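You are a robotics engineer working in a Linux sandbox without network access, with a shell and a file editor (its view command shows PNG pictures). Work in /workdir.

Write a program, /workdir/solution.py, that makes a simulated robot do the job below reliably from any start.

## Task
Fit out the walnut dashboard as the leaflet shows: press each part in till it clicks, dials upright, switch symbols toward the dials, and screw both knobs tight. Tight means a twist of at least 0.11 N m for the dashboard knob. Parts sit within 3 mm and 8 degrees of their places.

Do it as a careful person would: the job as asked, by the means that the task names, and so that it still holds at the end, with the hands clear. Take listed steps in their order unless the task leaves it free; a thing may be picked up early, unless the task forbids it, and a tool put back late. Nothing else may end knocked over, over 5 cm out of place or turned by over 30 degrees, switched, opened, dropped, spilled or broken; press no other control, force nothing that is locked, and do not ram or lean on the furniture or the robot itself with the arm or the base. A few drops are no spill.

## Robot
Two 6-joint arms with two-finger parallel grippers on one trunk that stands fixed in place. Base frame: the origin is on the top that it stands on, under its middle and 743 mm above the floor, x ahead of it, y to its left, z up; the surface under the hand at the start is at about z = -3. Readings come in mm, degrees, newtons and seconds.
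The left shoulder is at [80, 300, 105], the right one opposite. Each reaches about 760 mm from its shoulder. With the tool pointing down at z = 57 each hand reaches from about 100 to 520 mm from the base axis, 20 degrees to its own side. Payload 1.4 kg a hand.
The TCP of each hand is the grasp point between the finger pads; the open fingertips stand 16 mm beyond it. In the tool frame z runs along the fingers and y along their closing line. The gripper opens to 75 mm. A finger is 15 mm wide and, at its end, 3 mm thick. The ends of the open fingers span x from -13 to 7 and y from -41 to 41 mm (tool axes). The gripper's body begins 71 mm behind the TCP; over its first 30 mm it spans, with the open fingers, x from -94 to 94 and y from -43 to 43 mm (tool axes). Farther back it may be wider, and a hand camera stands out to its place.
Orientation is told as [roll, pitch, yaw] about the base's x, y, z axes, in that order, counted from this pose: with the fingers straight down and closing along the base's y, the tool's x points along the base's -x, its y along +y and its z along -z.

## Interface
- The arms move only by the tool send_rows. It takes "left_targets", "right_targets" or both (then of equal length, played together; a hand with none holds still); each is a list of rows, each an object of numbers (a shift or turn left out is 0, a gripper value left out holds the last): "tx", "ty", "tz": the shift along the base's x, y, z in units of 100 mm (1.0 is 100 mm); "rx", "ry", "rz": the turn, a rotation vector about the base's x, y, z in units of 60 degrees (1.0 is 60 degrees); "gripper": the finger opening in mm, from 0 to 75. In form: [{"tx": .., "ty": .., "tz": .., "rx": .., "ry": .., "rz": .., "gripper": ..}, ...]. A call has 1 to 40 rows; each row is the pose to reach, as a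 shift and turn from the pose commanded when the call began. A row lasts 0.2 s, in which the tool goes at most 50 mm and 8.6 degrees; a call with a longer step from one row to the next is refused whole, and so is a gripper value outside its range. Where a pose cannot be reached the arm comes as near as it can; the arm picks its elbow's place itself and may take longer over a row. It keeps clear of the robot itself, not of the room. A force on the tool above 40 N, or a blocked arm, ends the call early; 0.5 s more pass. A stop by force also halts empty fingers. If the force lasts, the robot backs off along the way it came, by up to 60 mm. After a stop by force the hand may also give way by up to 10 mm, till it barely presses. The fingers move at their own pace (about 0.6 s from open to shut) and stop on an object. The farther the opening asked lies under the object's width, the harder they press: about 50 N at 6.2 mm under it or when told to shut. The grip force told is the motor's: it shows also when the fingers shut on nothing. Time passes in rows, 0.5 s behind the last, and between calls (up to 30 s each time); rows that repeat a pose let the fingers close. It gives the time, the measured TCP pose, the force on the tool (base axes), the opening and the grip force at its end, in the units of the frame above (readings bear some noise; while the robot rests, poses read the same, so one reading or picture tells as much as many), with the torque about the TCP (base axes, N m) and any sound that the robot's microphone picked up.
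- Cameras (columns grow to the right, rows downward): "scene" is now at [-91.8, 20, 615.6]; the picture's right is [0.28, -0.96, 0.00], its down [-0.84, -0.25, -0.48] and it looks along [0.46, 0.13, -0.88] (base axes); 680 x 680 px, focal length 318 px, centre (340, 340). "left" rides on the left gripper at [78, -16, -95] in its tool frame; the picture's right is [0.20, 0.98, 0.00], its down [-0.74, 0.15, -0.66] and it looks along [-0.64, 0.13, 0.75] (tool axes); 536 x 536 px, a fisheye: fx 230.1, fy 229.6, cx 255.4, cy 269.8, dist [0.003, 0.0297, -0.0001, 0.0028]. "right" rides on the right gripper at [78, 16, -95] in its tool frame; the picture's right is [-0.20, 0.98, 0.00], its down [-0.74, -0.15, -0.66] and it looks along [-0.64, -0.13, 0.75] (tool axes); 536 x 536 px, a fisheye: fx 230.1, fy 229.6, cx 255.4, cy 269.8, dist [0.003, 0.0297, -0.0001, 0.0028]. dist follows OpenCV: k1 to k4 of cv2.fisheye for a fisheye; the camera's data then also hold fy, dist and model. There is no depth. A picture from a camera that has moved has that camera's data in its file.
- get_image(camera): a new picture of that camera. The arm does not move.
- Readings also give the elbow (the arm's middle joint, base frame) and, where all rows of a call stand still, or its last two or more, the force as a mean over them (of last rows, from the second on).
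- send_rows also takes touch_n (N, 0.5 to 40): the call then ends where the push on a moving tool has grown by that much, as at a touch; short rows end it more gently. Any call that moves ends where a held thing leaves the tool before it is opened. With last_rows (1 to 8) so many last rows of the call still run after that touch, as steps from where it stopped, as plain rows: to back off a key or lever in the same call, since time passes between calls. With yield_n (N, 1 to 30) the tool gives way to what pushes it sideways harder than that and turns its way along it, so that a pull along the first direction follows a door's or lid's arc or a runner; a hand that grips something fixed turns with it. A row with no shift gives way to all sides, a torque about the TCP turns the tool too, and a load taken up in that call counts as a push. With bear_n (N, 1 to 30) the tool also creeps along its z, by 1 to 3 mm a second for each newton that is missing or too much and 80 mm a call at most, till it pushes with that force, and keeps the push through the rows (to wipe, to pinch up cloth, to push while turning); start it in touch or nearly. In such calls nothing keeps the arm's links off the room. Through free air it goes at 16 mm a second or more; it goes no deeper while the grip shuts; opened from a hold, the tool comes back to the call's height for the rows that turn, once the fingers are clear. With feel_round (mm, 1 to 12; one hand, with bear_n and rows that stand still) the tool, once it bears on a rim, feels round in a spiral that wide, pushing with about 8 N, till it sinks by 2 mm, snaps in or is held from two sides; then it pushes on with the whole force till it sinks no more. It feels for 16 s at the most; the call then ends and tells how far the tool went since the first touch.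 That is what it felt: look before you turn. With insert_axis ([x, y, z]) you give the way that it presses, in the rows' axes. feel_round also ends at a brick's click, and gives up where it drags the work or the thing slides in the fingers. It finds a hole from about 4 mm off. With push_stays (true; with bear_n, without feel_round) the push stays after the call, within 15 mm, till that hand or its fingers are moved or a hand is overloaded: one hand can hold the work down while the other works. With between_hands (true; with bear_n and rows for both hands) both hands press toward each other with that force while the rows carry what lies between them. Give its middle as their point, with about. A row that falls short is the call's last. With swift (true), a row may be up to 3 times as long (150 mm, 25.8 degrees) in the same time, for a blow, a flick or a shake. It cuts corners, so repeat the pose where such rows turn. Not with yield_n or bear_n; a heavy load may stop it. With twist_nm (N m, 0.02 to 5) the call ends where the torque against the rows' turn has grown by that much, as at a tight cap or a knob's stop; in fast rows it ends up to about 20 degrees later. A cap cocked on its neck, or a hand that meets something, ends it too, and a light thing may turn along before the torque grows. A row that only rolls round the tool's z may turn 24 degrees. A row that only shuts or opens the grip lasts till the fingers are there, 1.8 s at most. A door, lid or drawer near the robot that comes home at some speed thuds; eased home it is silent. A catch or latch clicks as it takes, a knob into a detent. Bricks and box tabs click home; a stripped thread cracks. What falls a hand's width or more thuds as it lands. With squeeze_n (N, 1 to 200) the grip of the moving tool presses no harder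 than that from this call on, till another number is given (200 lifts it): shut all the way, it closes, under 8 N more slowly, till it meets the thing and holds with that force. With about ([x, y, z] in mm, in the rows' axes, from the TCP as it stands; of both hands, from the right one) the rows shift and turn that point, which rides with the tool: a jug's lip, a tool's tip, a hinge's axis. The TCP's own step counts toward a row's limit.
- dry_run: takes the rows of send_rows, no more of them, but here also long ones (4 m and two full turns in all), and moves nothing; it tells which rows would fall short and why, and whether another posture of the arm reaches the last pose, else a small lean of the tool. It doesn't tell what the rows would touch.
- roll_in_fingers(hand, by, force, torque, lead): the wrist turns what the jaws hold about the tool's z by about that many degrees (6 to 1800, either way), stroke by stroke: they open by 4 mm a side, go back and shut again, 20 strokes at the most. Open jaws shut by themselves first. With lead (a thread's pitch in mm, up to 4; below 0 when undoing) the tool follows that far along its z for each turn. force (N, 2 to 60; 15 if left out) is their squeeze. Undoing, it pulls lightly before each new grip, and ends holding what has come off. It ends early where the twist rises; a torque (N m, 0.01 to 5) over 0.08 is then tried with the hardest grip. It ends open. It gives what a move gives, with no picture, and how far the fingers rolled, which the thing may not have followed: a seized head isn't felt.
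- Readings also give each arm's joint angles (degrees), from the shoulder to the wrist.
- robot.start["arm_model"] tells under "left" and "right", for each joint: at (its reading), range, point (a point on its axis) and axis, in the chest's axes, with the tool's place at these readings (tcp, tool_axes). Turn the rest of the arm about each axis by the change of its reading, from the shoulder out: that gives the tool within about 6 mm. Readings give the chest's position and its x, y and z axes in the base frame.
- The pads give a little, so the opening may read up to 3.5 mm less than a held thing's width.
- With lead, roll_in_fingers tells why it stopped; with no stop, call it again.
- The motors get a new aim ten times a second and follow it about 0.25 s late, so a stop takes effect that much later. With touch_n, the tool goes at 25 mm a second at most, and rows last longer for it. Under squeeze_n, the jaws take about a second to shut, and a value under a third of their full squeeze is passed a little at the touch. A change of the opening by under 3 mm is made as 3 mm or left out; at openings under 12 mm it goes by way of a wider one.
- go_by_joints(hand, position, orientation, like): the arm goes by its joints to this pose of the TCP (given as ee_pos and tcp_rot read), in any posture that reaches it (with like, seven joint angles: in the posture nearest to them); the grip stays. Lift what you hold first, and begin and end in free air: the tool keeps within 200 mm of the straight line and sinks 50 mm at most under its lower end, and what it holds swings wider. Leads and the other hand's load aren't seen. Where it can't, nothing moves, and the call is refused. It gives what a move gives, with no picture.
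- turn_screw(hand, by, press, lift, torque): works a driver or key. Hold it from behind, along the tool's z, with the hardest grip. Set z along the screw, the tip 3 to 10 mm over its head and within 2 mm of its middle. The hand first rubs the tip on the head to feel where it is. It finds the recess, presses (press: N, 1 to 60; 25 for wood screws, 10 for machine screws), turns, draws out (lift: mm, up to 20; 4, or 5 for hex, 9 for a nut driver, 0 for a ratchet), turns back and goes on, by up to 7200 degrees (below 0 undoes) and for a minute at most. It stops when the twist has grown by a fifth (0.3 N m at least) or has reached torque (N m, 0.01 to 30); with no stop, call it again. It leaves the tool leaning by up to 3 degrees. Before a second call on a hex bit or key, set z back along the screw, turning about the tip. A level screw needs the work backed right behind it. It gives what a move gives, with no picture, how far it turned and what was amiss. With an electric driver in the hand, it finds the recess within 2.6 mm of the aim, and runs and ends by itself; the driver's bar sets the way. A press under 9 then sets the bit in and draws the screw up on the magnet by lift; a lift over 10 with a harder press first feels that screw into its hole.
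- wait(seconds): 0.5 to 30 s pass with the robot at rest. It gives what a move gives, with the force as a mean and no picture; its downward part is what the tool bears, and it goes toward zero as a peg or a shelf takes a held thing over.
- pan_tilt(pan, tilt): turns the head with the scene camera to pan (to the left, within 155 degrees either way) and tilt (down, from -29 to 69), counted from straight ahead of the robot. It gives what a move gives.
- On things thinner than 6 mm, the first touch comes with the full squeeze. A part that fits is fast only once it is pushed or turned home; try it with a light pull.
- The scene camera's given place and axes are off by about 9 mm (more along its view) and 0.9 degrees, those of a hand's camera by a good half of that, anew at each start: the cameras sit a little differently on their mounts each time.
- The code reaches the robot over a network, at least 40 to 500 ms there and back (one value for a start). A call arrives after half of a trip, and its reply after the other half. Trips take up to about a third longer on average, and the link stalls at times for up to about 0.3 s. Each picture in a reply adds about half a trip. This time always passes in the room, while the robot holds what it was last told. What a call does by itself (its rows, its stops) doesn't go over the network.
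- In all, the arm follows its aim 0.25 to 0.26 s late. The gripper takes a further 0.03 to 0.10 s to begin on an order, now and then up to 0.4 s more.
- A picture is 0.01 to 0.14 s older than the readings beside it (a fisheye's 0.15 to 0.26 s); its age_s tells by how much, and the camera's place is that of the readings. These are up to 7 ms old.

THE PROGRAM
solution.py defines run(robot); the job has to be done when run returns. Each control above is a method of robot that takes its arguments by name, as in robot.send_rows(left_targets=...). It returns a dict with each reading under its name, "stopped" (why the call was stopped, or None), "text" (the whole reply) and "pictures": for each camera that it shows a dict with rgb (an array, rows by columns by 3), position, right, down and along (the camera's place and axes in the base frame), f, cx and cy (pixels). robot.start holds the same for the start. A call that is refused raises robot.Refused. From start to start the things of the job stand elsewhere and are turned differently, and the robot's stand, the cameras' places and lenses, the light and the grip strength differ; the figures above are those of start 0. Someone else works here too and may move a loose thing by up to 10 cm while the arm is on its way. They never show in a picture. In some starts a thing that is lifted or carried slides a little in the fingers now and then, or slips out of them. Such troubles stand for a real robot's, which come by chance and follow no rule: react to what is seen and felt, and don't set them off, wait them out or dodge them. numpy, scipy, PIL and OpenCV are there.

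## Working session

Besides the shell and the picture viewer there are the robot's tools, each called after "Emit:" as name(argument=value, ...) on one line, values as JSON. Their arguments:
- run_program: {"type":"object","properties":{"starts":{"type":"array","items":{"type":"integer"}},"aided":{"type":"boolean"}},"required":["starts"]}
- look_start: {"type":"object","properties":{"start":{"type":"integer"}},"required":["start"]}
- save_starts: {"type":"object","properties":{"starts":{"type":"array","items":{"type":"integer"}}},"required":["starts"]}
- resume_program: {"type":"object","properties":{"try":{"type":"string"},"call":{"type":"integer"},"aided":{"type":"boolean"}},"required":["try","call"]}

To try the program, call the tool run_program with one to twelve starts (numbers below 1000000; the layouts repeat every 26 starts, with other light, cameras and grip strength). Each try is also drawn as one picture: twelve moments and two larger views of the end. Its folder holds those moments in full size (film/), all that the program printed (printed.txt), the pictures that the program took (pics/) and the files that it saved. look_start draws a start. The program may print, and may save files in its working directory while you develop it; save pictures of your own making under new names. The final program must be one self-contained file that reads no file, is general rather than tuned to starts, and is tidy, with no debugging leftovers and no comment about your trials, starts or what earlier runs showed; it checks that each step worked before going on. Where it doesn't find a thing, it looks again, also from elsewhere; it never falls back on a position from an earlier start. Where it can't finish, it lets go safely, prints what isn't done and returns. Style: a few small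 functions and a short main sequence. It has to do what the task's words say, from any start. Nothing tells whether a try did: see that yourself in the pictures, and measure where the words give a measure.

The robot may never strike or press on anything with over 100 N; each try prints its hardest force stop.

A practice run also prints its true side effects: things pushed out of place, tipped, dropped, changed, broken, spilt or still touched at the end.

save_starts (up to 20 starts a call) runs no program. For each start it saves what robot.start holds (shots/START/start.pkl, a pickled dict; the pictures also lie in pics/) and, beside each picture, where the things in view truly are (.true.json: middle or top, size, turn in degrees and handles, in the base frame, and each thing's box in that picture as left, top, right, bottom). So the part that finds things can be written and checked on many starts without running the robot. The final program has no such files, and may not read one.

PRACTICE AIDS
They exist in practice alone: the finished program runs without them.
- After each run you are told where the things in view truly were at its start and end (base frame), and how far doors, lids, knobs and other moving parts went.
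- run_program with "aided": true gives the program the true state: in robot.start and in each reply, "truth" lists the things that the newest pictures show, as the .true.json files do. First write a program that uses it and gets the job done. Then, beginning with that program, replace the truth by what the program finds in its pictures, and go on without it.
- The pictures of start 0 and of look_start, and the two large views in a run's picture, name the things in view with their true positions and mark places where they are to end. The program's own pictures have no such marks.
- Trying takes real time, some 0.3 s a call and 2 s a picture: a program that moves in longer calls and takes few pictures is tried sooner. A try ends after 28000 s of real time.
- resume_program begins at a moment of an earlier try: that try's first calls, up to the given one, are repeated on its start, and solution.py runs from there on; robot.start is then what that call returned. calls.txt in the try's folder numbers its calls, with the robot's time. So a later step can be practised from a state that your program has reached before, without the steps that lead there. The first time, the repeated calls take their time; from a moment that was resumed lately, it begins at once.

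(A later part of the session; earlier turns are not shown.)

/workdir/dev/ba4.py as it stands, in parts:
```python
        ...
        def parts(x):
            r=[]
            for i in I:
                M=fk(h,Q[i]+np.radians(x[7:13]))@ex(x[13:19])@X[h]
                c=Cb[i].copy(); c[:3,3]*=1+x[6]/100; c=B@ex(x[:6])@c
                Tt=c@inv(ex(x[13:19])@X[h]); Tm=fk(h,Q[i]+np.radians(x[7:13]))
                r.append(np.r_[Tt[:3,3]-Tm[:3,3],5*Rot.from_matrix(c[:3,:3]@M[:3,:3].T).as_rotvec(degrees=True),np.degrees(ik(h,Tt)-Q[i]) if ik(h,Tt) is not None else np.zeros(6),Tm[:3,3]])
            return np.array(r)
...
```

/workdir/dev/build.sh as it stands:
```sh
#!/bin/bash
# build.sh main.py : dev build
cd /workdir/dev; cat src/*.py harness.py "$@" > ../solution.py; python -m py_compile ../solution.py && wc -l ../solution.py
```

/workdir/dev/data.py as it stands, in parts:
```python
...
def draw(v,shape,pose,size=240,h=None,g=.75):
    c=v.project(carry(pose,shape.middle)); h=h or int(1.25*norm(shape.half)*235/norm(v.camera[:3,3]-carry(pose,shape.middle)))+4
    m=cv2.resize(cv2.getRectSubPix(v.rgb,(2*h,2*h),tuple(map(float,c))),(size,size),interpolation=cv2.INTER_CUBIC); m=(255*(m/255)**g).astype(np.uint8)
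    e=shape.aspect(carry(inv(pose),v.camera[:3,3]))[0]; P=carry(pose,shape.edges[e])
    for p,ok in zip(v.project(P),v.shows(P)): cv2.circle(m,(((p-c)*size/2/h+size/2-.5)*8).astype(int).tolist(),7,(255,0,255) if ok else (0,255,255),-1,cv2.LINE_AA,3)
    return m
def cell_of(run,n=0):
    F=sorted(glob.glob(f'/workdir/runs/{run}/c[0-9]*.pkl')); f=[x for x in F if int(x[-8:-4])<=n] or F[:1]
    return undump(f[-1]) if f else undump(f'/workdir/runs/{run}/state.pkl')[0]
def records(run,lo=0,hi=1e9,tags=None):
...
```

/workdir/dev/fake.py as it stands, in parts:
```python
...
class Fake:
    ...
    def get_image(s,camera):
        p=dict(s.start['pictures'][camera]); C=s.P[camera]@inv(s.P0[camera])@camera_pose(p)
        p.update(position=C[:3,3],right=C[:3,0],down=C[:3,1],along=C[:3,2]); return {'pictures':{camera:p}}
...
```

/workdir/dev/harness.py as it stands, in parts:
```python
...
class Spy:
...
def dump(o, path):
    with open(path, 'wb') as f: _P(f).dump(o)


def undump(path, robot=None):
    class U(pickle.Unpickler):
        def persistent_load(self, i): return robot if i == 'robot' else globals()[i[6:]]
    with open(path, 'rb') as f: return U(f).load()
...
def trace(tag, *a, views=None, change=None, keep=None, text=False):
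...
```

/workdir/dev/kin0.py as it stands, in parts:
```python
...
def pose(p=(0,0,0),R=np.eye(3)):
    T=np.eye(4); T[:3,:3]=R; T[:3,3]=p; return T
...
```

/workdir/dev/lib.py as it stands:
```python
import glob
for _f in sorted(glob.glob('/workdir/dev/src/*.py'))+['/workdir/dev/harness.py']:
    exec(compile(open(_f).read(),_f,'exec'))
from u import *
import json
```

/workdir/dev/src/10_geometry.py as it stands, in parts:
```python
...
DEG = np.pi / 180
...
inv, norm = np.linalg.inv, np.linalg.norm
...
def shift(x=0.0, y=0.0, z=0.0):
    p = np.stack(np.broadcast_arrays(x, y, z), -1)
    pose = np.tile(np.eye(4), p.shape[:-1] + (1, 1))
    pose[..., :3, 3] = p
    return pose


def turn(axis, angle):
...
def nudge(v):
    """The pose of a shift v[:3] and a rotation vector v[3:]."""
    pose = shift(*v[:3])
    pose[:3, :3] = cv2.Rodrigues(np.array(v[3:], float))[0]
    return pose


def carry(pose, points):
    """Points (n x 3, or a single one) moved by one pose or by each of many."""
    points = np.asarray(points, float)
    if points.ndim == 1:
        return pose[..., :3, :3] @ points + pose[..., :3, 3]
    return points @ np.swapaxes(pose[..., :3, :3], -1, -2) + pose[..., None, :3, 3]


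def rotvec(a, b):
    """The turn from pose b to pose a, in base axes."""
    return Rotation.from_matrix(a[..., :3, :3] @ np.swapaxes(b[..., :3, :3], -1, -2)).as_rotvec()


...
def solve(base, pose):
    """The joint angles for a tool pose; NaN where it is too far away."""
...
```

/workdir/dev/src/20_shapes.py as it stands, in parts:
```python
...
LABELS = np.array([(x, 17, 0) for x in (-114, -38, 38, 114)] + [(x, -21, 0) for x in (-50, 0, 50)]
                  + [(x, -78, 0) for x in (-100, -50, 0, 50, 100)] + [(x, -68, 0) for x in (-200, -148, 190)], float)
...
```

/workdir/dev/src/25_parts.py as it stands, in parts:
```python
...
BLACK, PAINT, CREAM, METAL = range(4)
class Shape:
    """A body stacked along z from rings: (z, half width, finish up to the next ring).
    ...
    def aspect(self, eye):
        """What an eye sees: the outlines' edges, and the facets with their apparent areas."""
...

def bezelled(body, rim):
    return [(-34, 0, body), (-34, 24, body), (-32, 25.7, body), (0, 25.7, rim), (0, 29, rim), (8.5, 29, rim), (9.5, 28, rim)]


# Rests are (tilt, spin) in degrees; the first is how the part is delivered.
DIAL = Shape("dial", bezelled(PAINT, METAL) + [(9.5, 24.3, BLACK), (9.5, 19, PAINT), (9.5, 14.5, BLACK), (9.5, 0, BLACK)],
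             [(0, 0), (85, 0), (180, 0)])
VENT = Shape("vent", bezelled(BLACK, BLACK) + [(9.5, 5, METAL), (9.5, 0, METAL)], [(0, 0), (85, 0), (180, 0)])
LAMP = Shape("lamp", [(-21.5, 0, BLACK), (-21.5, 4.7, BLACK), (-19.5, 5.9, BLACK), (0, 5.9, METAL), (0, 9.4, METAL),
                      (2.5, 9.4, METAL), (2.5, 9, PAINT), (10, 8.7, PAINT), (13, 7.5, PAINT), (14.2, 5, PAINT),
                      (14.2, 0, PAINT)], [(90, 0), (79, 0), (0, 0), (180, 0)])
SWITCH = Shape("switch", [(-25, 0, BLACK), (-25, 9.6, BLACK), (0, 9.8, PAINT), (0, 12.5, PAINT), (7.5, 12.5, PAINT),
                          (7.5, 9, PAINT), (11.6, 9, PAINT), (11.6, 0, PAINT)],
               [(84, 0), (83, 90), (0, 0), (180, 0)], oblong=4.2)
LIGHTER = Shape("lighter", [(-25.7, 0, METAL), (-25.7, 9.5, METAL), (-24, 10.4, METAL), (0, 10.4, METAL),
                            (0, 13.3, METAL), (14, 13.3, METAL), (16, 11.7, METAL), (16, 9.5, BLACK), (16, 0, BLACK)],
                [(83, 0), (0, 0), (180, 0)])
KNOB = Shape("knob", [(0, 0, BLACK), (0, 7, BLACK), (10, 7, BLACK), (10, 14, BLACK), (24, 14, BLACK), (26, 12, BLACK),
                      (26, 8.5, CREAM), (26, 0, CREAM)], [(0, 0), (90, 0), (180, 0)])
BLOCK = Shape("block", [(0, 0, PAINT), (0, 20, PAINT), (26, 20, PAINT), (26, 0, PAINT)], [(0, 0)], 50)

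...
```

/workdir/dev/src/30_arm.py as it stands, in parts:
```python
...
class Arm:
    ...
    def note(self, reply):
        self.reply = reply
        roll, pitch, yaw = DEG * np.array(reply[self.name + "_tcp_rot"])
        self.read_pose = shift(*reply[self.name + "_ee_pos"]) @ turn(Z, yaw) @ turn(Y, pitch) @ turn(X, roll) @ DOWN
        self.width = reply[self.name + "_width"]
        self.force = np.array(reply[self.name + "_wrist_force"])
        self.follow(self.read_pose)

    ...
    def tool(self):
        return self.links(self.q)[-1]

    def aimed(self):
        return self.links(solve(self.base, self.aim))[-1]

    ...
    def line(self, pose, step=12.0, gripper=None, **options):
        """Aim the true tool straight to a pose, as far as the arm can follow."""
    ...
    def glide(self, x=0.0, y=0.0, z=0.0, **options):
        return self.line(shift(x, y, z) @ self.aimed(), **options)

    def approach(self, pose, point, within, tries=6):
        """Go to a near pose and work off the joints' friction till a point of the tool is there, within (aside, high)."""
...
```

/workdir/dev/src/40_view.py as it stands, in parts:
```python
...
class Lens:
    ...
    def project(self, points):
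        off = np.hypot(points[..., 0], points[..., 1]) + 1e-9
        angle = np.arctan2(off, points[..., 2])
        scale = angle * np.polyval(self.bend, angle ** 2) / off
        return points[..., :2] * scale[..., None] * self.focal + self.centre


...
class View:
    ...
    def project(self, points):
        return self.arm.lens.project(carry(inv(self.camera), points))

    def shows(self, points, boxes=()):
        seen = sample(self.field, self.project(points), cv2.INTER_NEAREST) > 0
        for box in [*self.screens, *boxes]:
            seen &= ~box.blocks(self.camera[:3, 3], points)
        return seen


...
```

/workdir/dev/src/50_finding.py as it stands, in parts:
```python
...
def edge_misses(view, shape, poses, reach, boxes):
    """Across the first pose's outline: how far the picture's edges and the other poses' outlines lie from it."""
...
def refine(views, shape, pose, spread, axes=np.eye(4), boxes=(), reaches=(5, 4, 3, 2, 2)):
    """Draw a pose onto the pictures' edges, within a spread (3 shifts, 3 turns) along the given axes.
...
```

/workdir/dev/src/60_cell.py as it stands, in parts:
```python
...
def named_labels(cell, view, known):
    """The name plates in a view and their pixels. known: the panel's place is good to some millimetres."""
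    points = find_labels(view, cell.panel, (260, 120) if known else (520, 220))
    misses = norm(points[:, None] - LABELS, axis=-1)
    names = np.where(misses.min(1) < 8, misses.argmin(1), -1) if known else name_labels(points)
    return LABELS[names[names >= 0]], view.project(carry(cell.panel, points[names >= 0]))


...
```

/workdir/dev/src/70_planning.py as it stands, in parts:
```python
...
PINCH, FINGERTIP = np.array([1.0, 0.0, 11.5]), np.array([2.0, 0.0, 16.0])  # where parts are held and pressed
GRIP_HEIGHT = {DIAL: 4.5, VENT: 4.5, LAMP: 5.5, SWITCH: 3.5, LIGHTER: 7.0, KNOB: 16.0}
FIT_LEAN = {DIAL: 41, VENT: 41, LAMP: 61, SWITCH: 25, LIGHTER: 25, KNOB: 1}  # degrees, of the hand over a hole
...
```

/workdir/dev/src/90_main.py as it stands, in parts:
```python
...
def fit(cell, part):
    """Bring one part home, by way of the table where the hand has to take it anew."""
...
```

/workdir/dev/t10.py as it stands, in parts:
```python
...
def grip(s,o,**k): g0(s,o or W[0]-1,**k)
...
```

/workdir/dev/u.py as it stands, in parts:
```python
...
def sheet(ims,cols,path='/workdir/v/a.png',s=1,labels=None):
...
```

View /workdir/v/a.png

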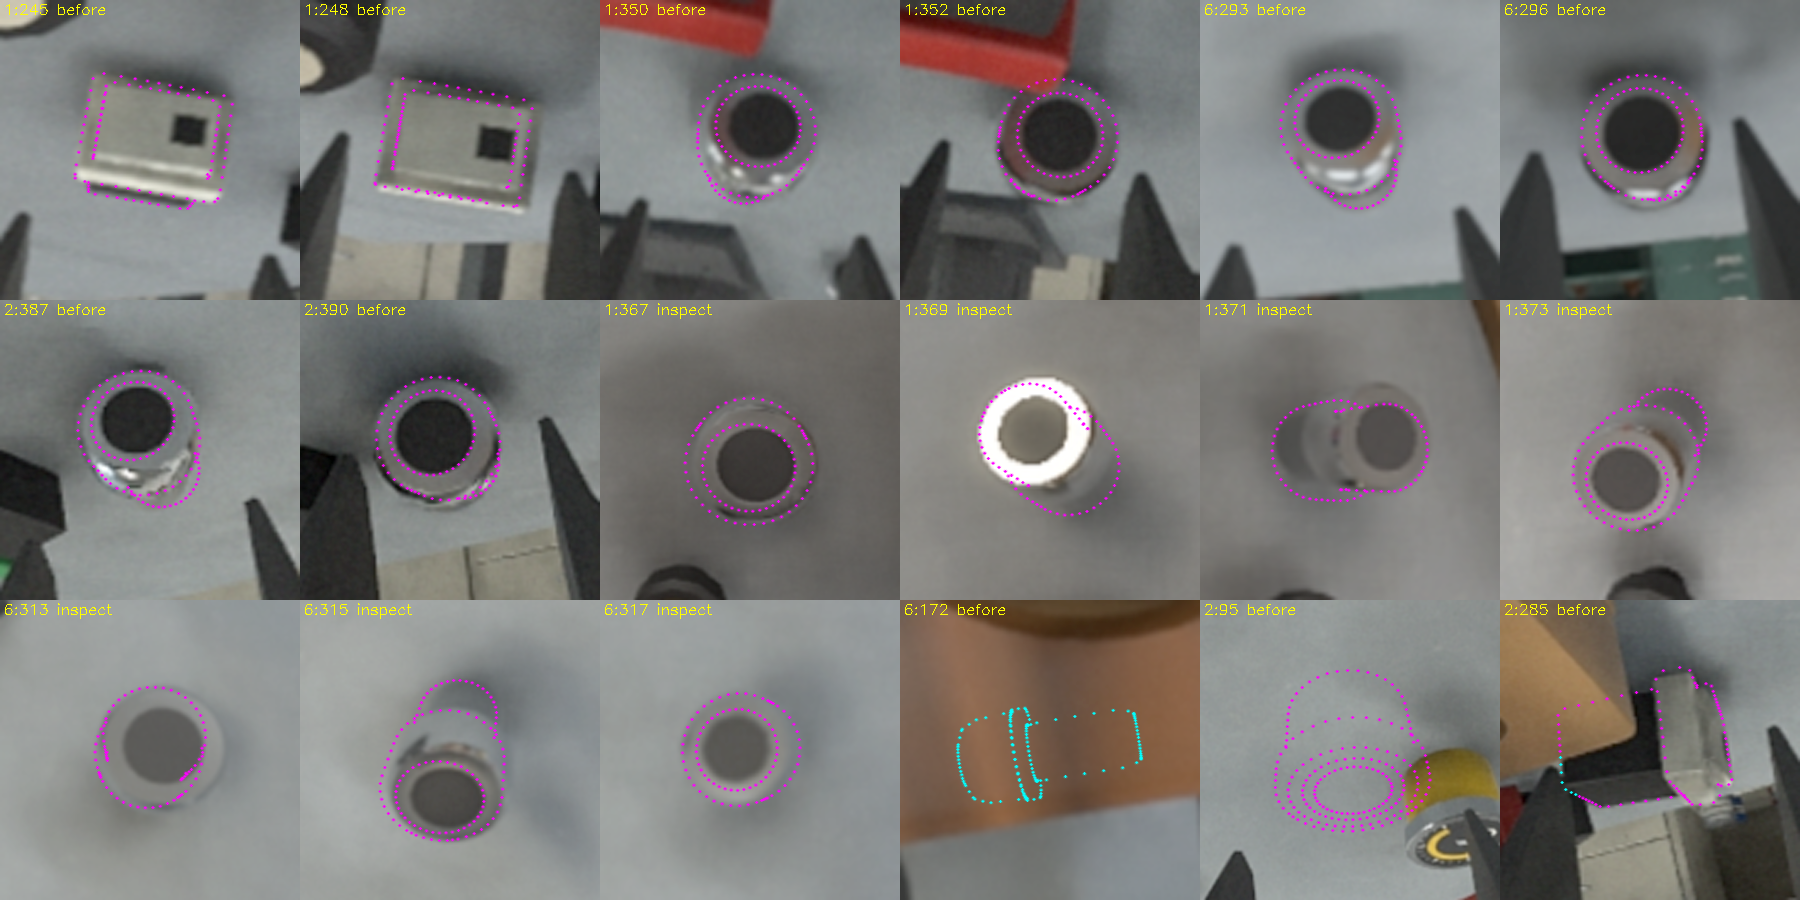

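```bash
cd /workdir/dev; cat > full.py <<'E'
from data import *
o=[];lab=[]
for spec in sys.argv[1:]:
    run,n=spec.split(':')[:2]; cell=cell_of(run,int(n))
    for r in records(run,int(n),int(n)):
        for v in r.views[-int((spec.split(':')+[2])[2]):]:
            m=cv2.resize(v.rgb,None,fx=1.6,fy=1.6,interpolation=cv2.INTER_CUBIC); f=lambda P:((v.project(P)*1.6+.3)*8).astype(np.int32)
            for L in LABELS: cv2.polylines(m,[f(carry(cell.panel,L+np.array([(-15,-3.75,0),(15,-3.75,0),(15,3.75,0),(-15,3.75,0)])))],True,(0,255,0),1,cv2.LINE_AA,3)
            for p in named_labels(cell,v,True)[1]: cv2.circle(m,(p*1.6).astype(int).tolist(),3,(255,0,0),-1)
            cv2.drawContours(m,cv2.findContours(cv2.resize(v.field,None,fx=1.6,fy=1.6),cv2.RETR_LIST,cv2.CHAIN_APPROX_NONE)[0],-1,(0,255,255),1)
            if r.pose is not None:
                for p in f(carry(r.pose,r.shape.edges[r.shape.aspect(carry(inv(r.pose),v.camera[:3,3]))[0]])): cv2.circle(m,p.tolist(),5,(255,0,255),-1,cv2.LINE_AA,3)
            o.append(m); lab.append(spec)
sheet(o,2,labels=lab)
E
python full.py 012_start6:469:1 012_start2:478:1
```

```text
(no output)
```

View /workdir/v/a.png

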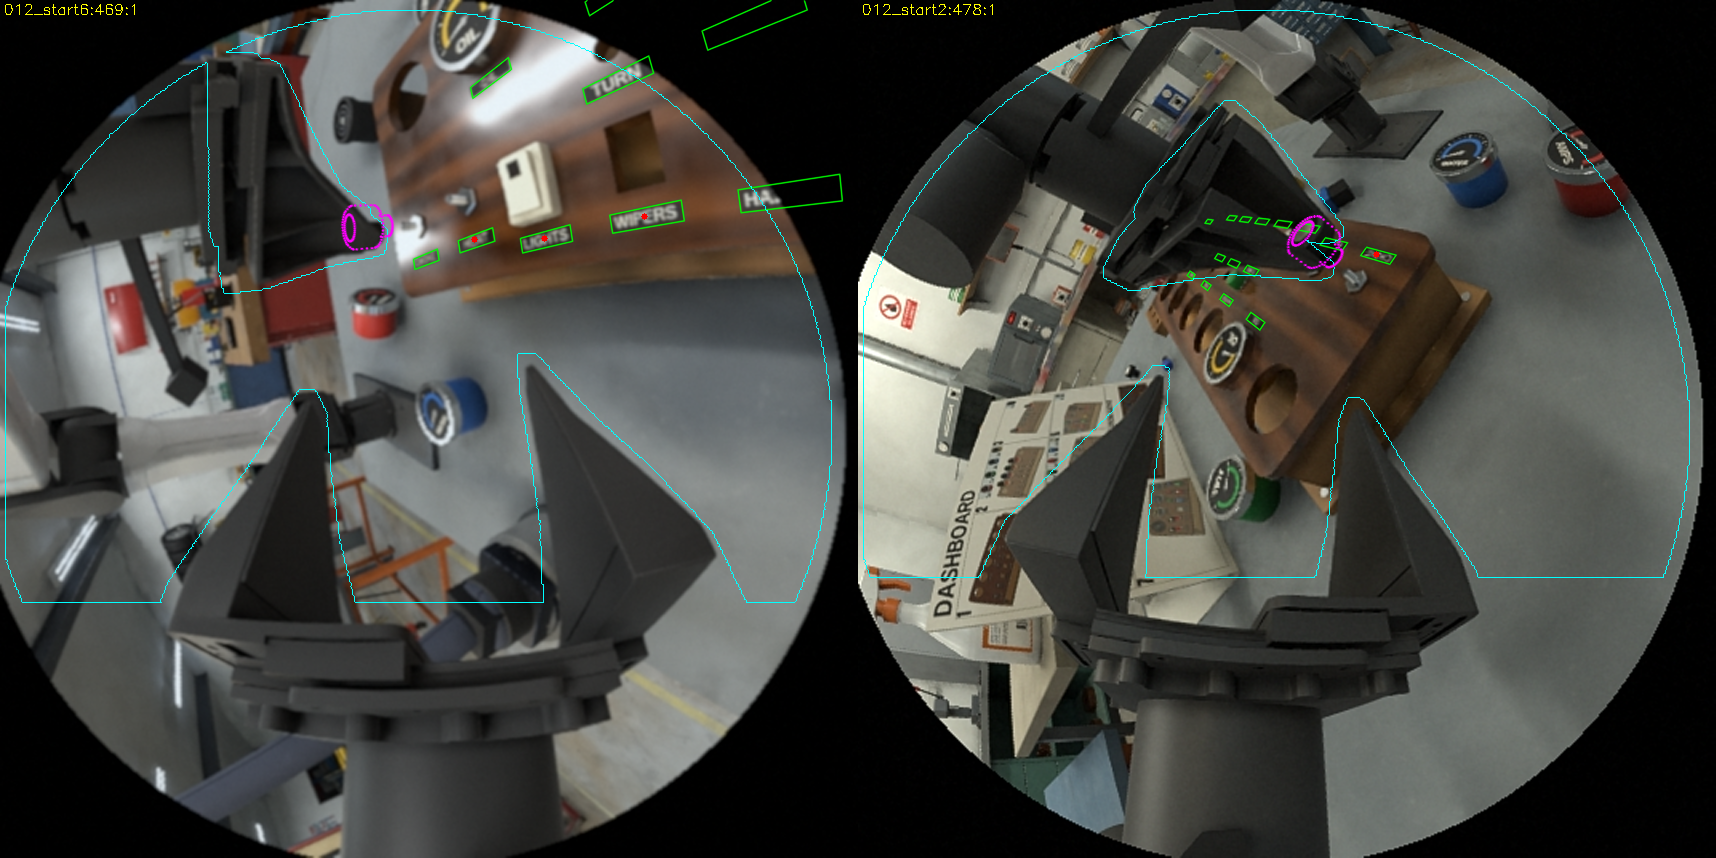

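```bash
cd /workdir/dev; cat > t11.py <<'E'
# fit dimensions from traced views
from data import *
M={'knob':(lambda p:Shape('knob',[(0,0,BLACK),(0,p[0],BLACK),(p[1],p[0],BLACK),(p[1],p[2],BLACK),(p[3],p[2],BLACK),(p[3],p[4],CREAM),(26,p[4],CREAM),(26,0,CREAM)],[(0,0)]),[8,12,13.6,25,8.4]),
'lighter':(lambda p:Shape('lighter',[(-25.7,0,METAL),(-25.7,p[0],METAL),(-24,p[1],METAL),(0,p[1],METAL),(0,p[2],METAL),(3,p[2],METAL),(3,p[3],METAL),(p[4],p[3],METAL),(p[4],p[5],BLACK),(16,p[5],BLACK),(16,0,BLACK)],[(0,0)]),[9.5,10.4,13.3,13,15,8.3]),
'dial':(lambda p:Shape('dial',[(-34,0,PAINT),(-34,p[0],PAINT),(-32,p[1],PAINT),(p[2],p[1],METAL),(p[2],p[3],METAL),(p[4],p[3],METAL),(p[4],p[5],BLACK),(9.5,p[5],BLACK),(9.5,p[6],PAINT),(9.5,p[7],BLACK),(9.5,0,BLACK)],[(0,0)]),[24,25.7,0,29,8.8,24.3,19,14.5]),
'lamp':(lambda p:Shape('lamp',[(-21.5,0,BLACK),(-21.5,p[0],BLACK),(-19.5,p[1],BLACK),(0,p[1],METAL),(0,p[2],METAL),(p[3],p[2],METAL),(p[3],p[4],PAINT),(10,p[5],PAINT),(13,p[6],PAINT),(p[7],5,PAINT),(p[7],0,PAINT)],[(0,0)]),[4.7,5.9,9.4,2.5,9,8.7,7.5,14.2]),
'switch':(lambda p:Shape('switch',[(-25,0,BLACK),(-25,p[0],BLACK),(0,p[1],PAINT),(0,p[2],PAINT),(p[3],p[2],PAINT),(p[3],p[4],PAINT),(p[5],p[4],PAINT),(p[5],0,PAINT)],[(0,0)],p[6]),[9.6,9.8,12.5,7.5,9,11.6,4.2]),
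'vent':(lambda p:Shape('vent',[(-34,0,BLACK),(-34,p[0],BLACK),(-32,p[1],BLACK),(p[2],p[1],BLACK),(p[2],p[3],BLACK),(p[4],p[3],BLACK),(p[4],p[5],METAL),(p[4],0,METAL)],[(0,0)]),[24,25.7,0,29,8.8,5])}
name=sys.argv[1]; make,p=M[name]; p=np.array(p,float); R=[]
for run in sys.argv[2:]:
    for r in records(run,tags=['hold','inspect','before']):
        if r.shape.name==name and r.pose[2,2]>-.5:
            r.views=r.views if r.tag=='hold' else r.views[-1:]
            r.spread=np.array([3,3,3,.03,.03,.02]) if r.tag=='hold' else np.array([3,3,1,0,0,.1]); R.append(r)
for it in range(4):
    S=make(p); H=np.eye(len(p))*.3; g=np.zeros(len(p)); sh=[]
    for r in R:
        r.pose,s=refine(r.views,S,r.pose,r.spread*([1,1,1,1,1,1] if it==0 or r.tag=='hold' else [1,1,0,1,1,1]),reaches=(4,3,2,2) if it==0 else (2,2)); sh.append(s)
        if s<.5: continue
        fr=shift(*carry(r.pose,S.middle)); poses=np.array([fr@nudge(st*r.spread)@inv(fr)@r.pose for st in np.r_[np.zeros((1,6)),.01*np.eye(6)]])
        A=[];b=[];W=[]
        for v in r.views:
            sl,mi,w=edge_misses(v,S,poses,2,())
            e=S.aspect(carry(inv(r.pose),v.camera[:3,3]))[0]; e=e[v.shows(carry(r.pose,S.edges[e]))]
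            px=v.project(carry(r.pose,S.edges[e])); sp=v.project(carry(r.pose,S.edges[e]+S.spans[e]))-px; nn=sp[:,::-1]*[1,-1]/(norm(sp,axis=1)[:,None]+1e-9)
            J=[]
            for k in range(len(p)):
                S2=make(p+1e-5*np.eye(len(p))[k]); J.append(((v.project(carry(r.pose,S2.edges[e]))-px)*nn).sum(1)/1e-5 if S2.edges.shape==S.edges.shape else 0*mi)
            A.append(np.c_[sl/.01,np.array(J).T]); b.append(mi); W.append(w/8/(1+(mi/.8)**2))
        A,b,W=map(np.concatenate,(A,b,W)); N=A.T*W@A; N[:6,:6]+=np.eye(6); y=A.T*W@b; K=N[6:,:6]@inv(N[:6,:6])
        H+=N[6:,6:]-K@N[:6,6:]; g+=y[6:]-K@y[:6]
    p+=1.3*np.linalg.solve(H,g)
print(name,len(R),np.mean(sh).round(2),p,np.sqrt(np.diag(inv(H))))
o=[(v,S,r.pose) for r in R for v in r.views]; o=o[::max(1,len(o)//27)][:27]
sheet([draw(*x,200) for x in o],9,path=f'/workdir/v/{name}.png')
E
for n in knob lighter dial lamp switch; do python t11.py $n 012_start1 012_start2 012_start6; done
```

```text
knob 21 0.91 [ 8.   12.   13.65 24.15  8.2 ] [1.83 1.83 0.06 0.16 0.05]
lighter 45 0.75 [ 9.96 10.44 13.32 12.71 15.    8.03] [0.16 0.06 0.07 0.06 1.83 0.05]
dial 24 0.78 [24.   25.81  0.   28.56  9.94 24.28 18.12 13.8 ] [1.83 0.06 1.83 0.05 0.05 0.05 0.05 0.05]
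lamp 32 0.8 [ 4.09  5.91  8.97  2.24  8.8   8.3   7.39 13.47] [0.3  0.05 0.11 0.11 0.1  0.12 0.18 0.18]
switch 38 0.89 [ 9.38  9.74 12.41  7.92  8.83 11.83  4.37] [0.07 0.08 0.05 0.1  0.07 0.1  0.05]
```

View /workdir/v/lighter.png

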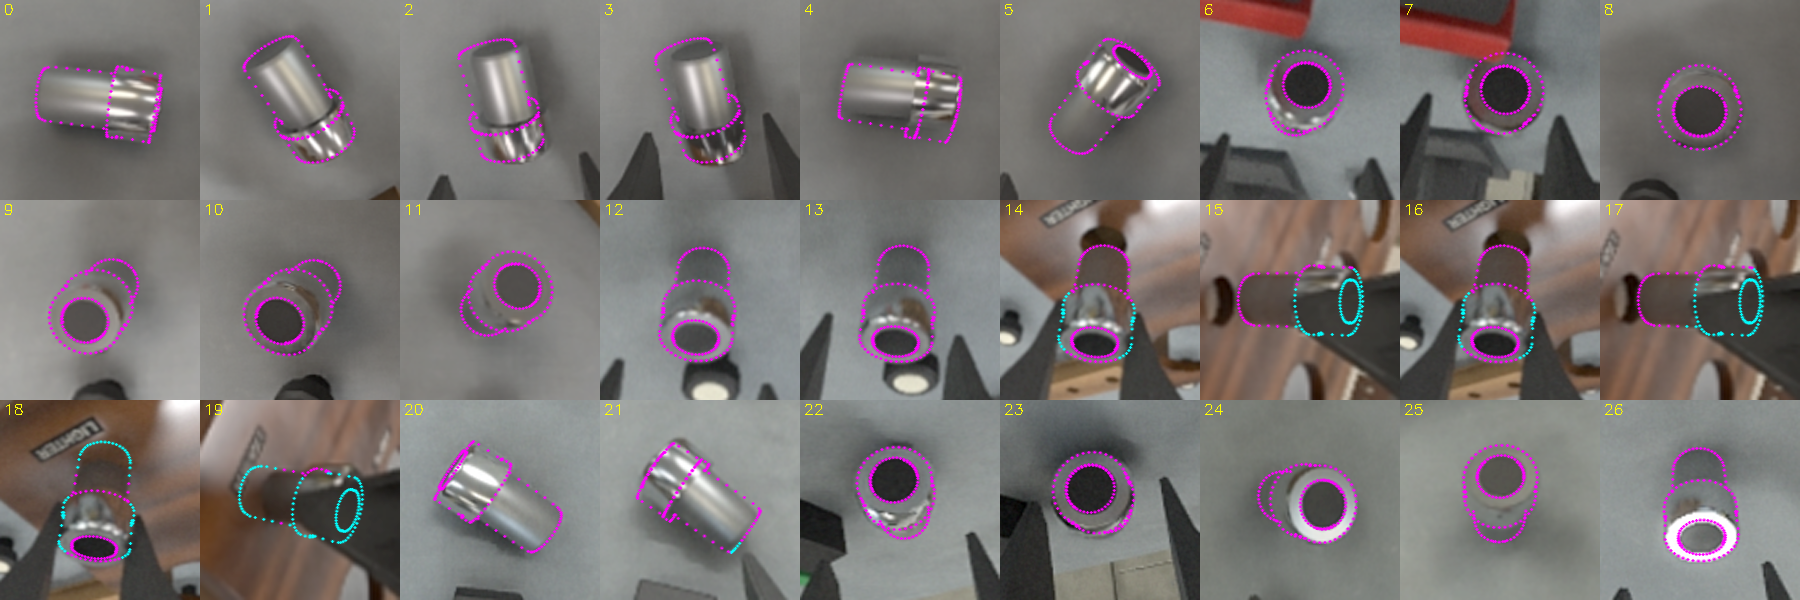

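```bash
cd /workdir/dev; sed -i 's/p=np.array(p,float); R/p=np.array(p,float)+.013*np.arange(1,len(p)+1); R/' t11.py; for n in knob lighter dial; do python t11.py $n 012_start1 012_start2 012_start6; done; python - <<'E'
import cv2,numpy as np
cv2.imwrite('/workdir/v/a.png',np.vstack([cv2.imread(f'/workdir/v/{n}.png')[:h] for n,h in (('knob',600),('lamp',400))]))
E
```

```text
knob 21 0.92 [ 8.24 11.45 13.66 24.04  8.2 ] [0.14 0.25 0.07 0.18 0.05]
lighter 45 0.77 [ 9.83 10.44 13.28 12.64 15.44  8.08] [0.16 0.06 0.07 0.06 0.1  0.05]
dial 24 0.77 [24.25 25.82 -0.32 28.43  9.88 24.3  18.11 13.77] [0.19 0.06 0.09 0.06 0.05 0.05 0.05 0.05]
```

View /workdir/v/a.png

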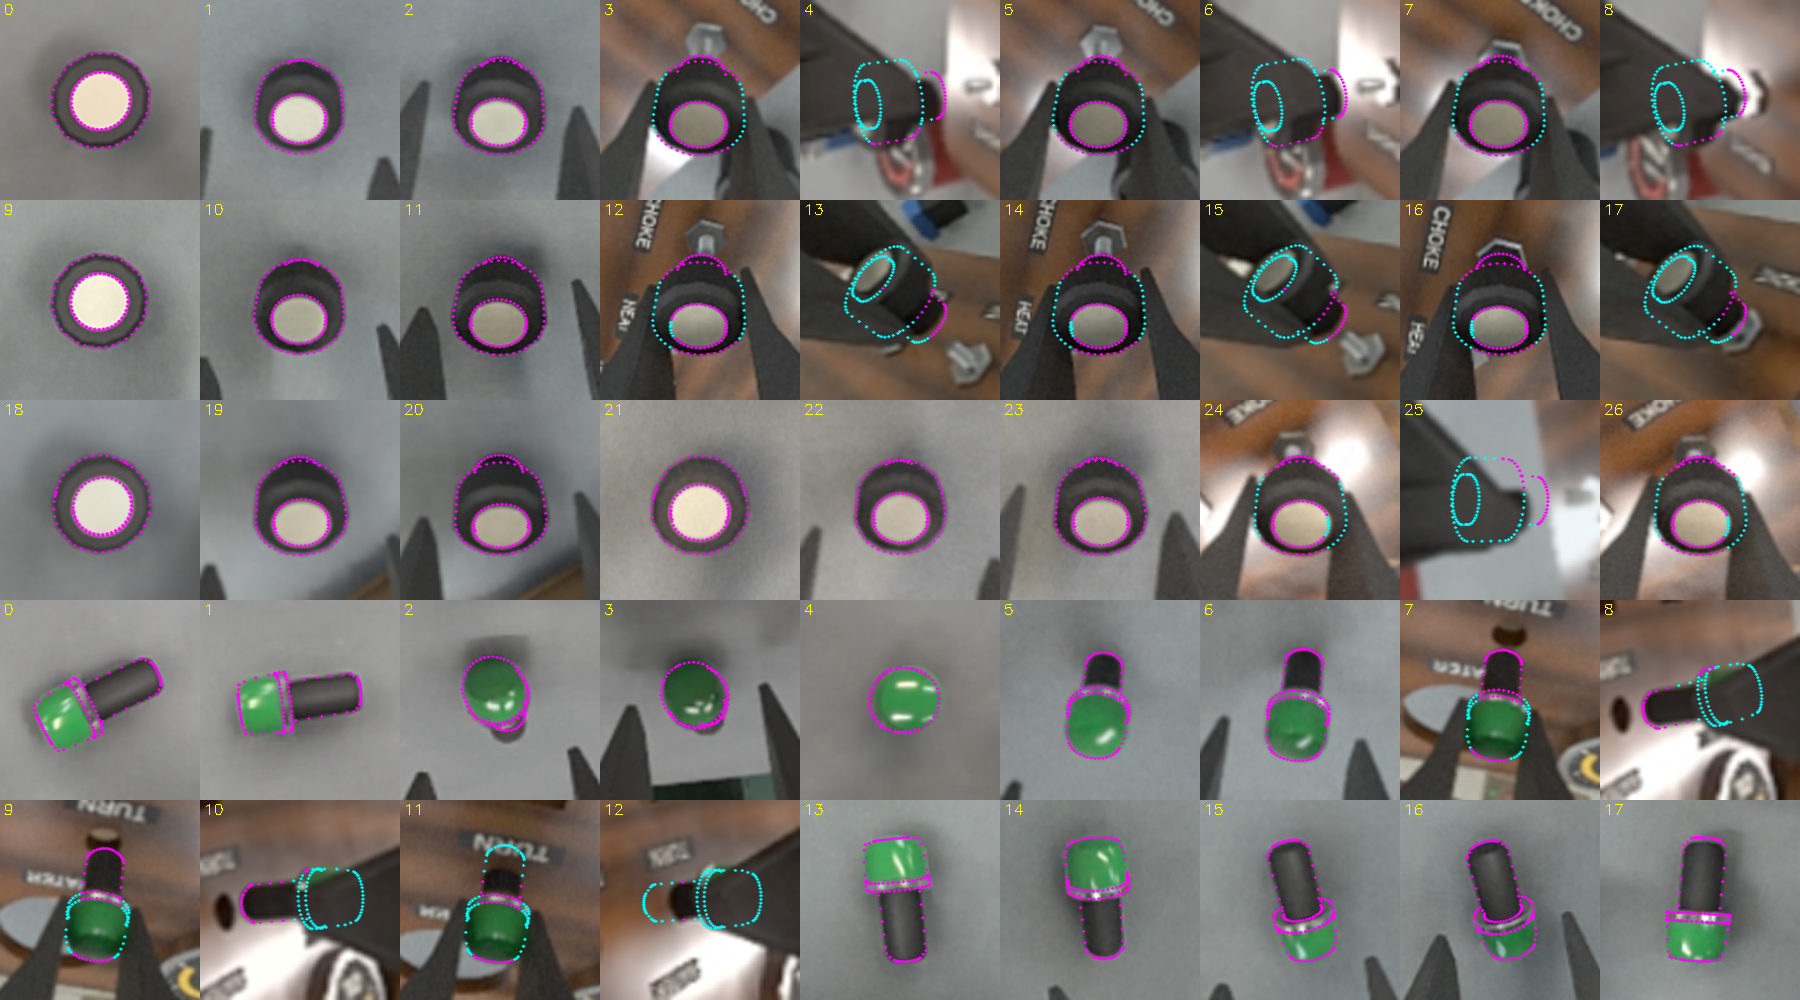

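```bash
cd /workdir/dev; sed -n '458,461p;498,505p' ../runs/012_start1/calls.txt; python - <<'E'
s=open('src/25_parts.py').read(); i=s.index('def bezelled'); j=s.index('BLOCK = Shape')
open('src/25_parts.py','w').write(s[:i]+'''def bezelled(body, rim):
    return [(-34, 0, body), (-34, 24.2, body), (-32, 25.8, body), (0, 25.8, rim), (0, 28.6, rim), (9.7, 28.6, rim)]


# Rests are (tilt, spin) in degrees; the first is how the part is delivered.
DIAL = Shape("dial", bezelled(PAINT, METAL) + [(9.7, 24.3, BLACK), (9.7, 18.1, PAINT), (9.7, 13.8, BLACK), (9.7, 0, BLACK)],
             [(0, 0), (85, 0), (180, 0)])
VENT = Shape("vent", bezelled(BLACK, BLACK) + [(9.7, 5, METAL), (9.7, 0, METAL)], [(0, 0), (85, 0), (180, 0)])
LAMP = Shape("lamp", [(-21.5, 0, BLACK), (-21.5, 4.3, BLACK), (-19.5, 5.9, BLACK), (0, 5.9, METAL), (0, 9.2, METAL),
                      (2.3, 9.2, METAL), (2.3, 8.8, PAINT), (10, 8.4, PAINT), (13, 7.4, PAINT), (13.7, 5, PAINT),
                      (13.7, 0, PAINT)], [(90, 0), (79, 0), (0, 0), (180, 0)])
SWITCH = Shape("switch", [(-25, 0, BLACK), (-25, 9.4, BLACK), (0, 9.8, PAINT), (0, 12.4, PAINT), (7.9, 12.4, PAINT),
                          (7.9, 8.8, PAINT), (11.8, 8.8, PAINT), (11.8, 0, PAINT)],
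               [(84, 0), (83, 90), (0, 0), (180, 0)], oblong=4.4)
LIGHTER = Shape("lighter", [(-25.7, 0, METAL), (-25.7, 9.8, METAL), (-24, 10.4, METAL), (0, 10.4, METAL), (0, 13.3, METAL),
                            (15.5, 12.5, METAL), (15.5, 8.1, BLACK), (16, 8.1, BLACK), (16, 0, BLACK)],
                [(83, 0), (0, 0), (180, 0)])
KNOB = Shape("knob", [(0, 0, BLACK), (0, 8.1, BLACK), (11.7, 8.1, BLACK), (11.7, 13.5, BLACK), (24.4, 13.5, BLACK),
                      (24.4, 8.1, CREAM), (26, 8.1, CREAM), (26, 0, CREAM)], [(0, 0), (90, 0), (180, 0)])
'''+s[j:])
E
cat >> harness.py <<'E'


def revive(path, robot):
    cell = undump(path, robot); cell.robot = robot
    for a in cell.arms: a.robot = robot; a.note(robot.start)
    return cell


def look_away(robot):
    robot.pan_tilt(pan=150, tilt=-25); robot.get_image(camera='scene')
E
sed -i 's/KNOB: 16.0}/KNOB: 17.0}/' src/70_planning.py
cat > m6.py <<'E'
def screw(cell, arm):
    part, arm.held = arm.held, None; robot = cell.robot
    def st(tag):
        robot.get_image(camera=arm.name)
        t = min((t for t in robot.truth if 'knob' in t['name']), key=lambda t: norm(t['centre'] - axis[:3, 3]), default=dict(centre=0, yaw=0, tilt=0))
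        trace(tag, t['centre'], t['yaw'], t['tilt'], {k: v for k, v in t.items() if k not in ('centre', 'yaw', 'tilt', 'name', 'size', 'box', 'foot_top_z')})
    def rd(): return f"{rotvec(arm.tool(), arm.aimed())[2] / DEG:.1f}/{arm.reply[arm.name + '_wrist_torque'][2]:.2f}/{arm.width:.1f}"
    T = arm.tool(); axis = shift(*(T @ arm.hold)[:3, 3]); grip = carry(arm.hold, [0, 0, 17]); st('on')
    spun = lambda a, P: axis @ turn(Z, -a * DEG) @ inv(axis) @ P
    for k, sq in enumerate([12] * 14 + [8, 16, 20, 30, 40, 50]):
        if k:
            arm.grip(44); arm.line(spun(0, T)); arm.approach(spun(-60, shift(z=-min(k, 8) * 0.35) @ T), grip, (0.6, 1)); arm.grip(0, squeeze_n=sq)
        A = shift(z=-4) @ arm.aimed(); out = []
        for a in range(20, 121 if k else 61, 20):
            arm.line(spun(a, A)); out.append(rd())
        trace('stroke', k, sq, arm.reply[arm.name + '_grip_force'], *out, carry(arm.tool(), grip) - axis[:3, 3]); st('  ')
        arm.glide(z=4)
    arm.grip(44); arm.glide(z=40); st('end')
    part.entered = part.done = True


def run(robot):
    robot = Spy(robot); cell = revive('/workdir/runs/012_start1/c0459.pkl', robot); look_away(robot)
    try:
        fit(cell, cell.parts[15])
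    finally:
        dump((cell, robot.log), 'state.pkl')
E
./build.sh m6.py
```

```text
458 866.1 s send_rows
459 868.3 s send_rows
460 872.2 s send_rows
461 875.5 s send_rows
498 932.7 s get_image
499 932.9 s get_image
500 1005.8 s roll_in_fingers
501 1082.0 s roll_in_fingers
502 1157.8 s roll_in_fingers
503 1164.4 s roll_in_fingers
504 1166.2 s send_rows
505 1167.1 s go_by_joints
1435 ../solution.py
```

Emit:
resume_program(try="012_start1", call=459, aided=true)

```text
start 1: the program ran to its end; ended at 1442 s after 321 calls; force stops 0; side effects: none; picture: runs/013_start1/film.png
truly, at the start (base frame, mm): oil dial gauge middle [491.0, 309.0, 16.0], turned -51.0 degrees; water dial gauge middle [205.0, 726.0, 16.0], turned 7.0 degrees; fuel dial gauge middle [531.0, 637.0, 16.0], turned -26.0 degrees; amps dial gauge middle [227.0, 577.0, 16.0], turned 66.0 degrees; air vent middle [329.0, 751.0, 16.0], turned 31.0 degrees; air vent middle [391.0, 532.0, 16.0], turned 134.0 degrees; lights switch middle [533.0, -88.0, 6.0], turned -64.0 degrees; wipers switch middle [214.0, -221.0, 6.0], turned 8.0 degrees; hazard switch middle [121.0, 4.0, 6.0], turned 71.0 degrees; fan switch middle [491.0, -282.0, 6.0], turned -178.0 degrees; fog switch middle [605.0, -83.0, 6.0], turned -94.0 degrees; green warning lamp middle [536.0, -168.0, 3.0], turned 3.0 degrees; red warning lamp middle [151.0, -230.0, 3.0], turned 93.0 degrees; blue warning lamp middle [478.0, 44.0, 3.0], turned -134.0 degrees; cigar lighter middle [196.0, -82.0, 7.0], turned -109.0 degrees; dashboard knob middle [472.0, -32.0, 7.0], turned 155.0 degrees
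truly, at the end (base frame, mm): oil dial gauge middle [394.0, 337.0, 54.0], turned -97.0 degrees; water dial gauge middle [205.0, 726.0, 16.0], turned 7.0 degrees; fuel dial gauge middle [531.0, 637.0, 16.0], turned -26.0 degrees; amps dial gauge middle [227.0, 577.0, 16.0], turned 66.0 degrees; air vent middle [329.0, 751.0, 16.0], turned 31.0 degrees; air vent middle [391.0, 532.0, 16.0], turned 134.0 degrees; lights switch middle [287.0, 335.0, 61.0], turned -96.0 degrees; wipers switch middle [214.0, -221.0, 6.0], turned 8.0 degrees; hazard switch middle [121.0, 4.0, 6.0], turned 71.0 degrees; fan switch middle [491.0, -282.0, 6.0], turned -178.0 degrees; green warning lamp middle [328.0, 280.0, 64.0], turned 6.0 degrees; red warning lamp middle [151.0, -230.0, 3.0], turned 93.0 degrees; cigar lighter middle [262.0, 46.0, 61.0], turned -152.0 degrees; dashboard knob middle [472.0, -32.0, 7.0], turned 155.0 degrees; dashboard knob middle [306.0, 433.0, 83.0], turned 112.0 degrees; dashboard leaflet middle [631.0, 195.0, 126.0], turned -96.0 degrees
```

```bash
cd /workdir/runs; grep -v "register\|watch" 013_start1/trace.txt | cut -c1-250; grep -n "s " 013_start1/calls.txt | tail -1
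```

```text
5 inspect black knob 0.87 [309.6 -119.1 9.7] tilt 0
5 plan black knob left 0.62 27.00 0 0 [304.2 431. 81.7] tilt 0
9 before black knob 1.00 [308.4 -120.7 9.2] tilt 0 moved [-1.2 -1.7 -0.5] [0. 0. -0.]
11 before black knob 0.99 [308. -120.9 8.4] tilt 0 moved [-1.6 -1.8 -1.3] [0. 0. -0.]
17 grip black knob [0.2 -0.1 0.9] 27.10 27.00
24 hold black knob 0.93 [303.2 430.1 108.6] tilt 4 moved [0.2 0. -0.6] [0. 3.6 -0. ]
27 hold black knob 0.95 [304.9 431.3 104.6] tilt 2 moved [0.2 -0.1 -0.3] [-0. -2.3 -0. ]
36 peck black knob 0 [-0.2 0. 0.6] -7.08 [-0.9 -0. 6.7]
38 hold black knob 0.87 [304.7 431.3 91.1] tilt 5 moved [-0.1 -0. 0.2] [-0. 5.9 0. ]
38 dipped [0.6 0.1 -6.5]
39 on [306.0, 433.0, 89.0] 111.00 0 {}
42 stroke 0 12 34.80 0.8/0.06/27.1 0.7/0.02/27.1 0.9/0.03/27.1 [2.1 0.1 16.7]
43    [306.0, 433.0, 89.0] 52.00 0 {}
57 stroke 1 12 15.30 0.9/0.02/26.6 0.9/0.09/26.6 0.7/-0.01/26.6 0.8/0.02/26.6 1.0/0.05/26.6 0.7/0.04/26.6 [2.9 -0.6 15.9]
58    [306.0, 433.0, 88.0] -67.00 0 {}
71 stroke 2 12 11.20 0.9/-0.03/26.8 1.0/0.02/26.8 1.1/0.01/26.8 0.7/0.03/26.8 0.5/0.00/26.8 0.7/0.05/26.8 [2.4 0.1 15.6]
72    [306.0, 433.0, 88.0] 175.00 0 {}
85 stroke 3 12 11.20 1.0/0.02/27.1 1.1/0.06/27.1 1.0/0.05/27.1 0.7/0.03/27.1 1.2/0.03/27.1 0.8/0.04/27.1 [2.8 -0.4 16. ]
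86    [306.0, 433.0, 88.0] 56.00 0 {}
101 stroke 4 12 15.30 0.9/0.04/26.8 0.7/0.03/26.8 0.9/0.06/26.8 0.9/0.03/26.8 0.7/0.05/26.8 1.0/0.02/26.8 [3.3 -0.9 15.4]
102    [306.0, 433.0, 87.0] -63.00 0 {}
113 stroke 5 12 15.00 1.0/0.03/26.6 0.9/0.10/26.6 0.6/0.04/26.6 0.8/0.00/26.6 0.7/0.01/26.6 1.0/0.02/26.6 [2.8 -0.1 14.7]
114    [306.0, 433.0, 87.0] 178.00 0 {}
129 stroke 6 12 7.50 0.6/0.03/27.1 0.6/0.04/27.1 0.7/0.05/27.1 0.9/-0.02/27.1 0.9/0.03/27.1 0.8/0.01/27.1 [2.1 0.2 15. ]
130    [306.0, 433.0, 87.0] 60.00 0 {}
143 stroke 7 12 15.60 0.5/-0.03/27.1 0.8/0.01/27.1 0.8/0.09/27.1 1.0/0.08/27.1 1.0/0.01/27.1 0.9/0.02/27.1 [2.1 0.2 14.1]
144    [306.0, 433.0, 86.0] -59.00 0 {}
157 stroke 8 12 14.60 0.8/0.01/26.8 1.1/0.00/26.8 0.9/0.04/26.6 0.8/0.02/26.6 0.9/0.04/26.6 0.6/0.03/26.6 [2.8 -0.3 13.9]
158    [306.0, 433.0, 86.0] -179.00 0 {}
171 stroke 9 12 6.80 0.7/0.02/27.1 0.6/0.02/27.1 0.8/0.02/27.1 0.6/0.02/27.1 0.9/0.01/27.1 0.6/0.02/27.1 [3. -0.8 12.9]
172    [306.0, 433.0, 86.0] 64.00 0 {}
186 stroke 10 12 11.40 0.8/0.05/27.1 0.9/0.03/27.1 0.8/0.01/27.1 0.7/0.05/27.1 0.9/0.06/27.1 0.6/0.03/27.1 [3.2 -0.4 14. ]
187    [306.0, 433.0, 85.0] -55.00 0 {}
204 stroke 11 12 15.90 1.0/0.06/27.1 0.8/0.07/27.1 0.8/0.04/27.1 0.9/0.00/27.1 0.9/0.04/27.1 0.7/0.04/27.1 [2.5 0.1 12.6]
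205    [306.0, 433.0, 85.0] -175.00 0 {}
217 stroke 12 12 15.10 0.7/0.03/26.6 0.6/0.01/26.6 0.7/0.08/26.6 0.7/0.07/26.6 0.8/0.01/26.6 0.7/0.06/26.6 [1.9 0.6 13.9]
218    [306.0, 433.0, 85.0] 66.00 0 {}
230 stroke 13 12 7.80 1.0/0.07/27.1 0.8/0.05/27.1 0.9/-0.01/27.1 1.0/0.06/27.1 0.8/0.05/27.1 0.9/0.04/27.1 [2.9 -0.1 14.1]
231    [306.0, 433.0, 84.0] -51.00 0 {}
243 stroke 14 8 7.50 0.5/0.00/27.3 0.7/0.01/27.3 0.5/-0.01/27.3 1.0/0.03/27.3 0.8/0.06/27.3 0.8/0.00/27.3 [2.5 0.4 13.4]
244    [306.0, 433.0, 84.0] -169.00 0 {}
256 stroke 15 16 15.40 0.7/0.02/26.8 0.8/0.07/26.8 0.6/0.04/26.8 0.9/0.01/26.8 0.9/0.05/26.8 0.7/0.04/26.8 [2.1 0.5 13.3]
257    [306.0, 433.0, 84.0] 71.00 0 {}
269 stroke 16 20 18.00 0.5/-0.02/26.6 0.8/0.00/26.6 0.8/0.04/26.6 0.8/0.07/26.6 0.8/0.05/26.6 0.8/0.03/26.6 [2.2 0.5 13.3]
270    [306.0, 433.0, 83.0] -48.00 0 {}
284 stroke 17 30 28.90 0.9/0.08/27.1 0.7/0.02/27.1 0.7/-0.01/27.1 0.9/0.01/27.1 0.9/0.00/27.1 0.9/0.04/27.1 [2.9 0.2 13.8]
285    [306.0, 433.0, 83.0] -167.00 0 {}
302 stroke 18 40 33.30 0.7/0.03/27.1 0.5/0.02/27.1 1.0/0.06/27.1 2.1/0.18/26.8 3.4/0.45/26.4 3.4/0.40/26.6 [-0.1 1.5 14.5]
303    [306.0, 433.0, 83.0] 111.00 0 {}
316 stroke 19 50 46.10 8.1/1.06/26.8 7.2/0.98/26.8 5.1/0.59/26.6 4.9/0.68/26.6 4.9/0.54/26.6 5.5/0.80/26.8 [-1.6 2.6 14.1]
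317    [306.0, 433.0, 83.0] 111.00 0 {}
321 end [306.0, 433.0, 83.0] 112.00 0 {}
780:780 1441.9 s get_image
```

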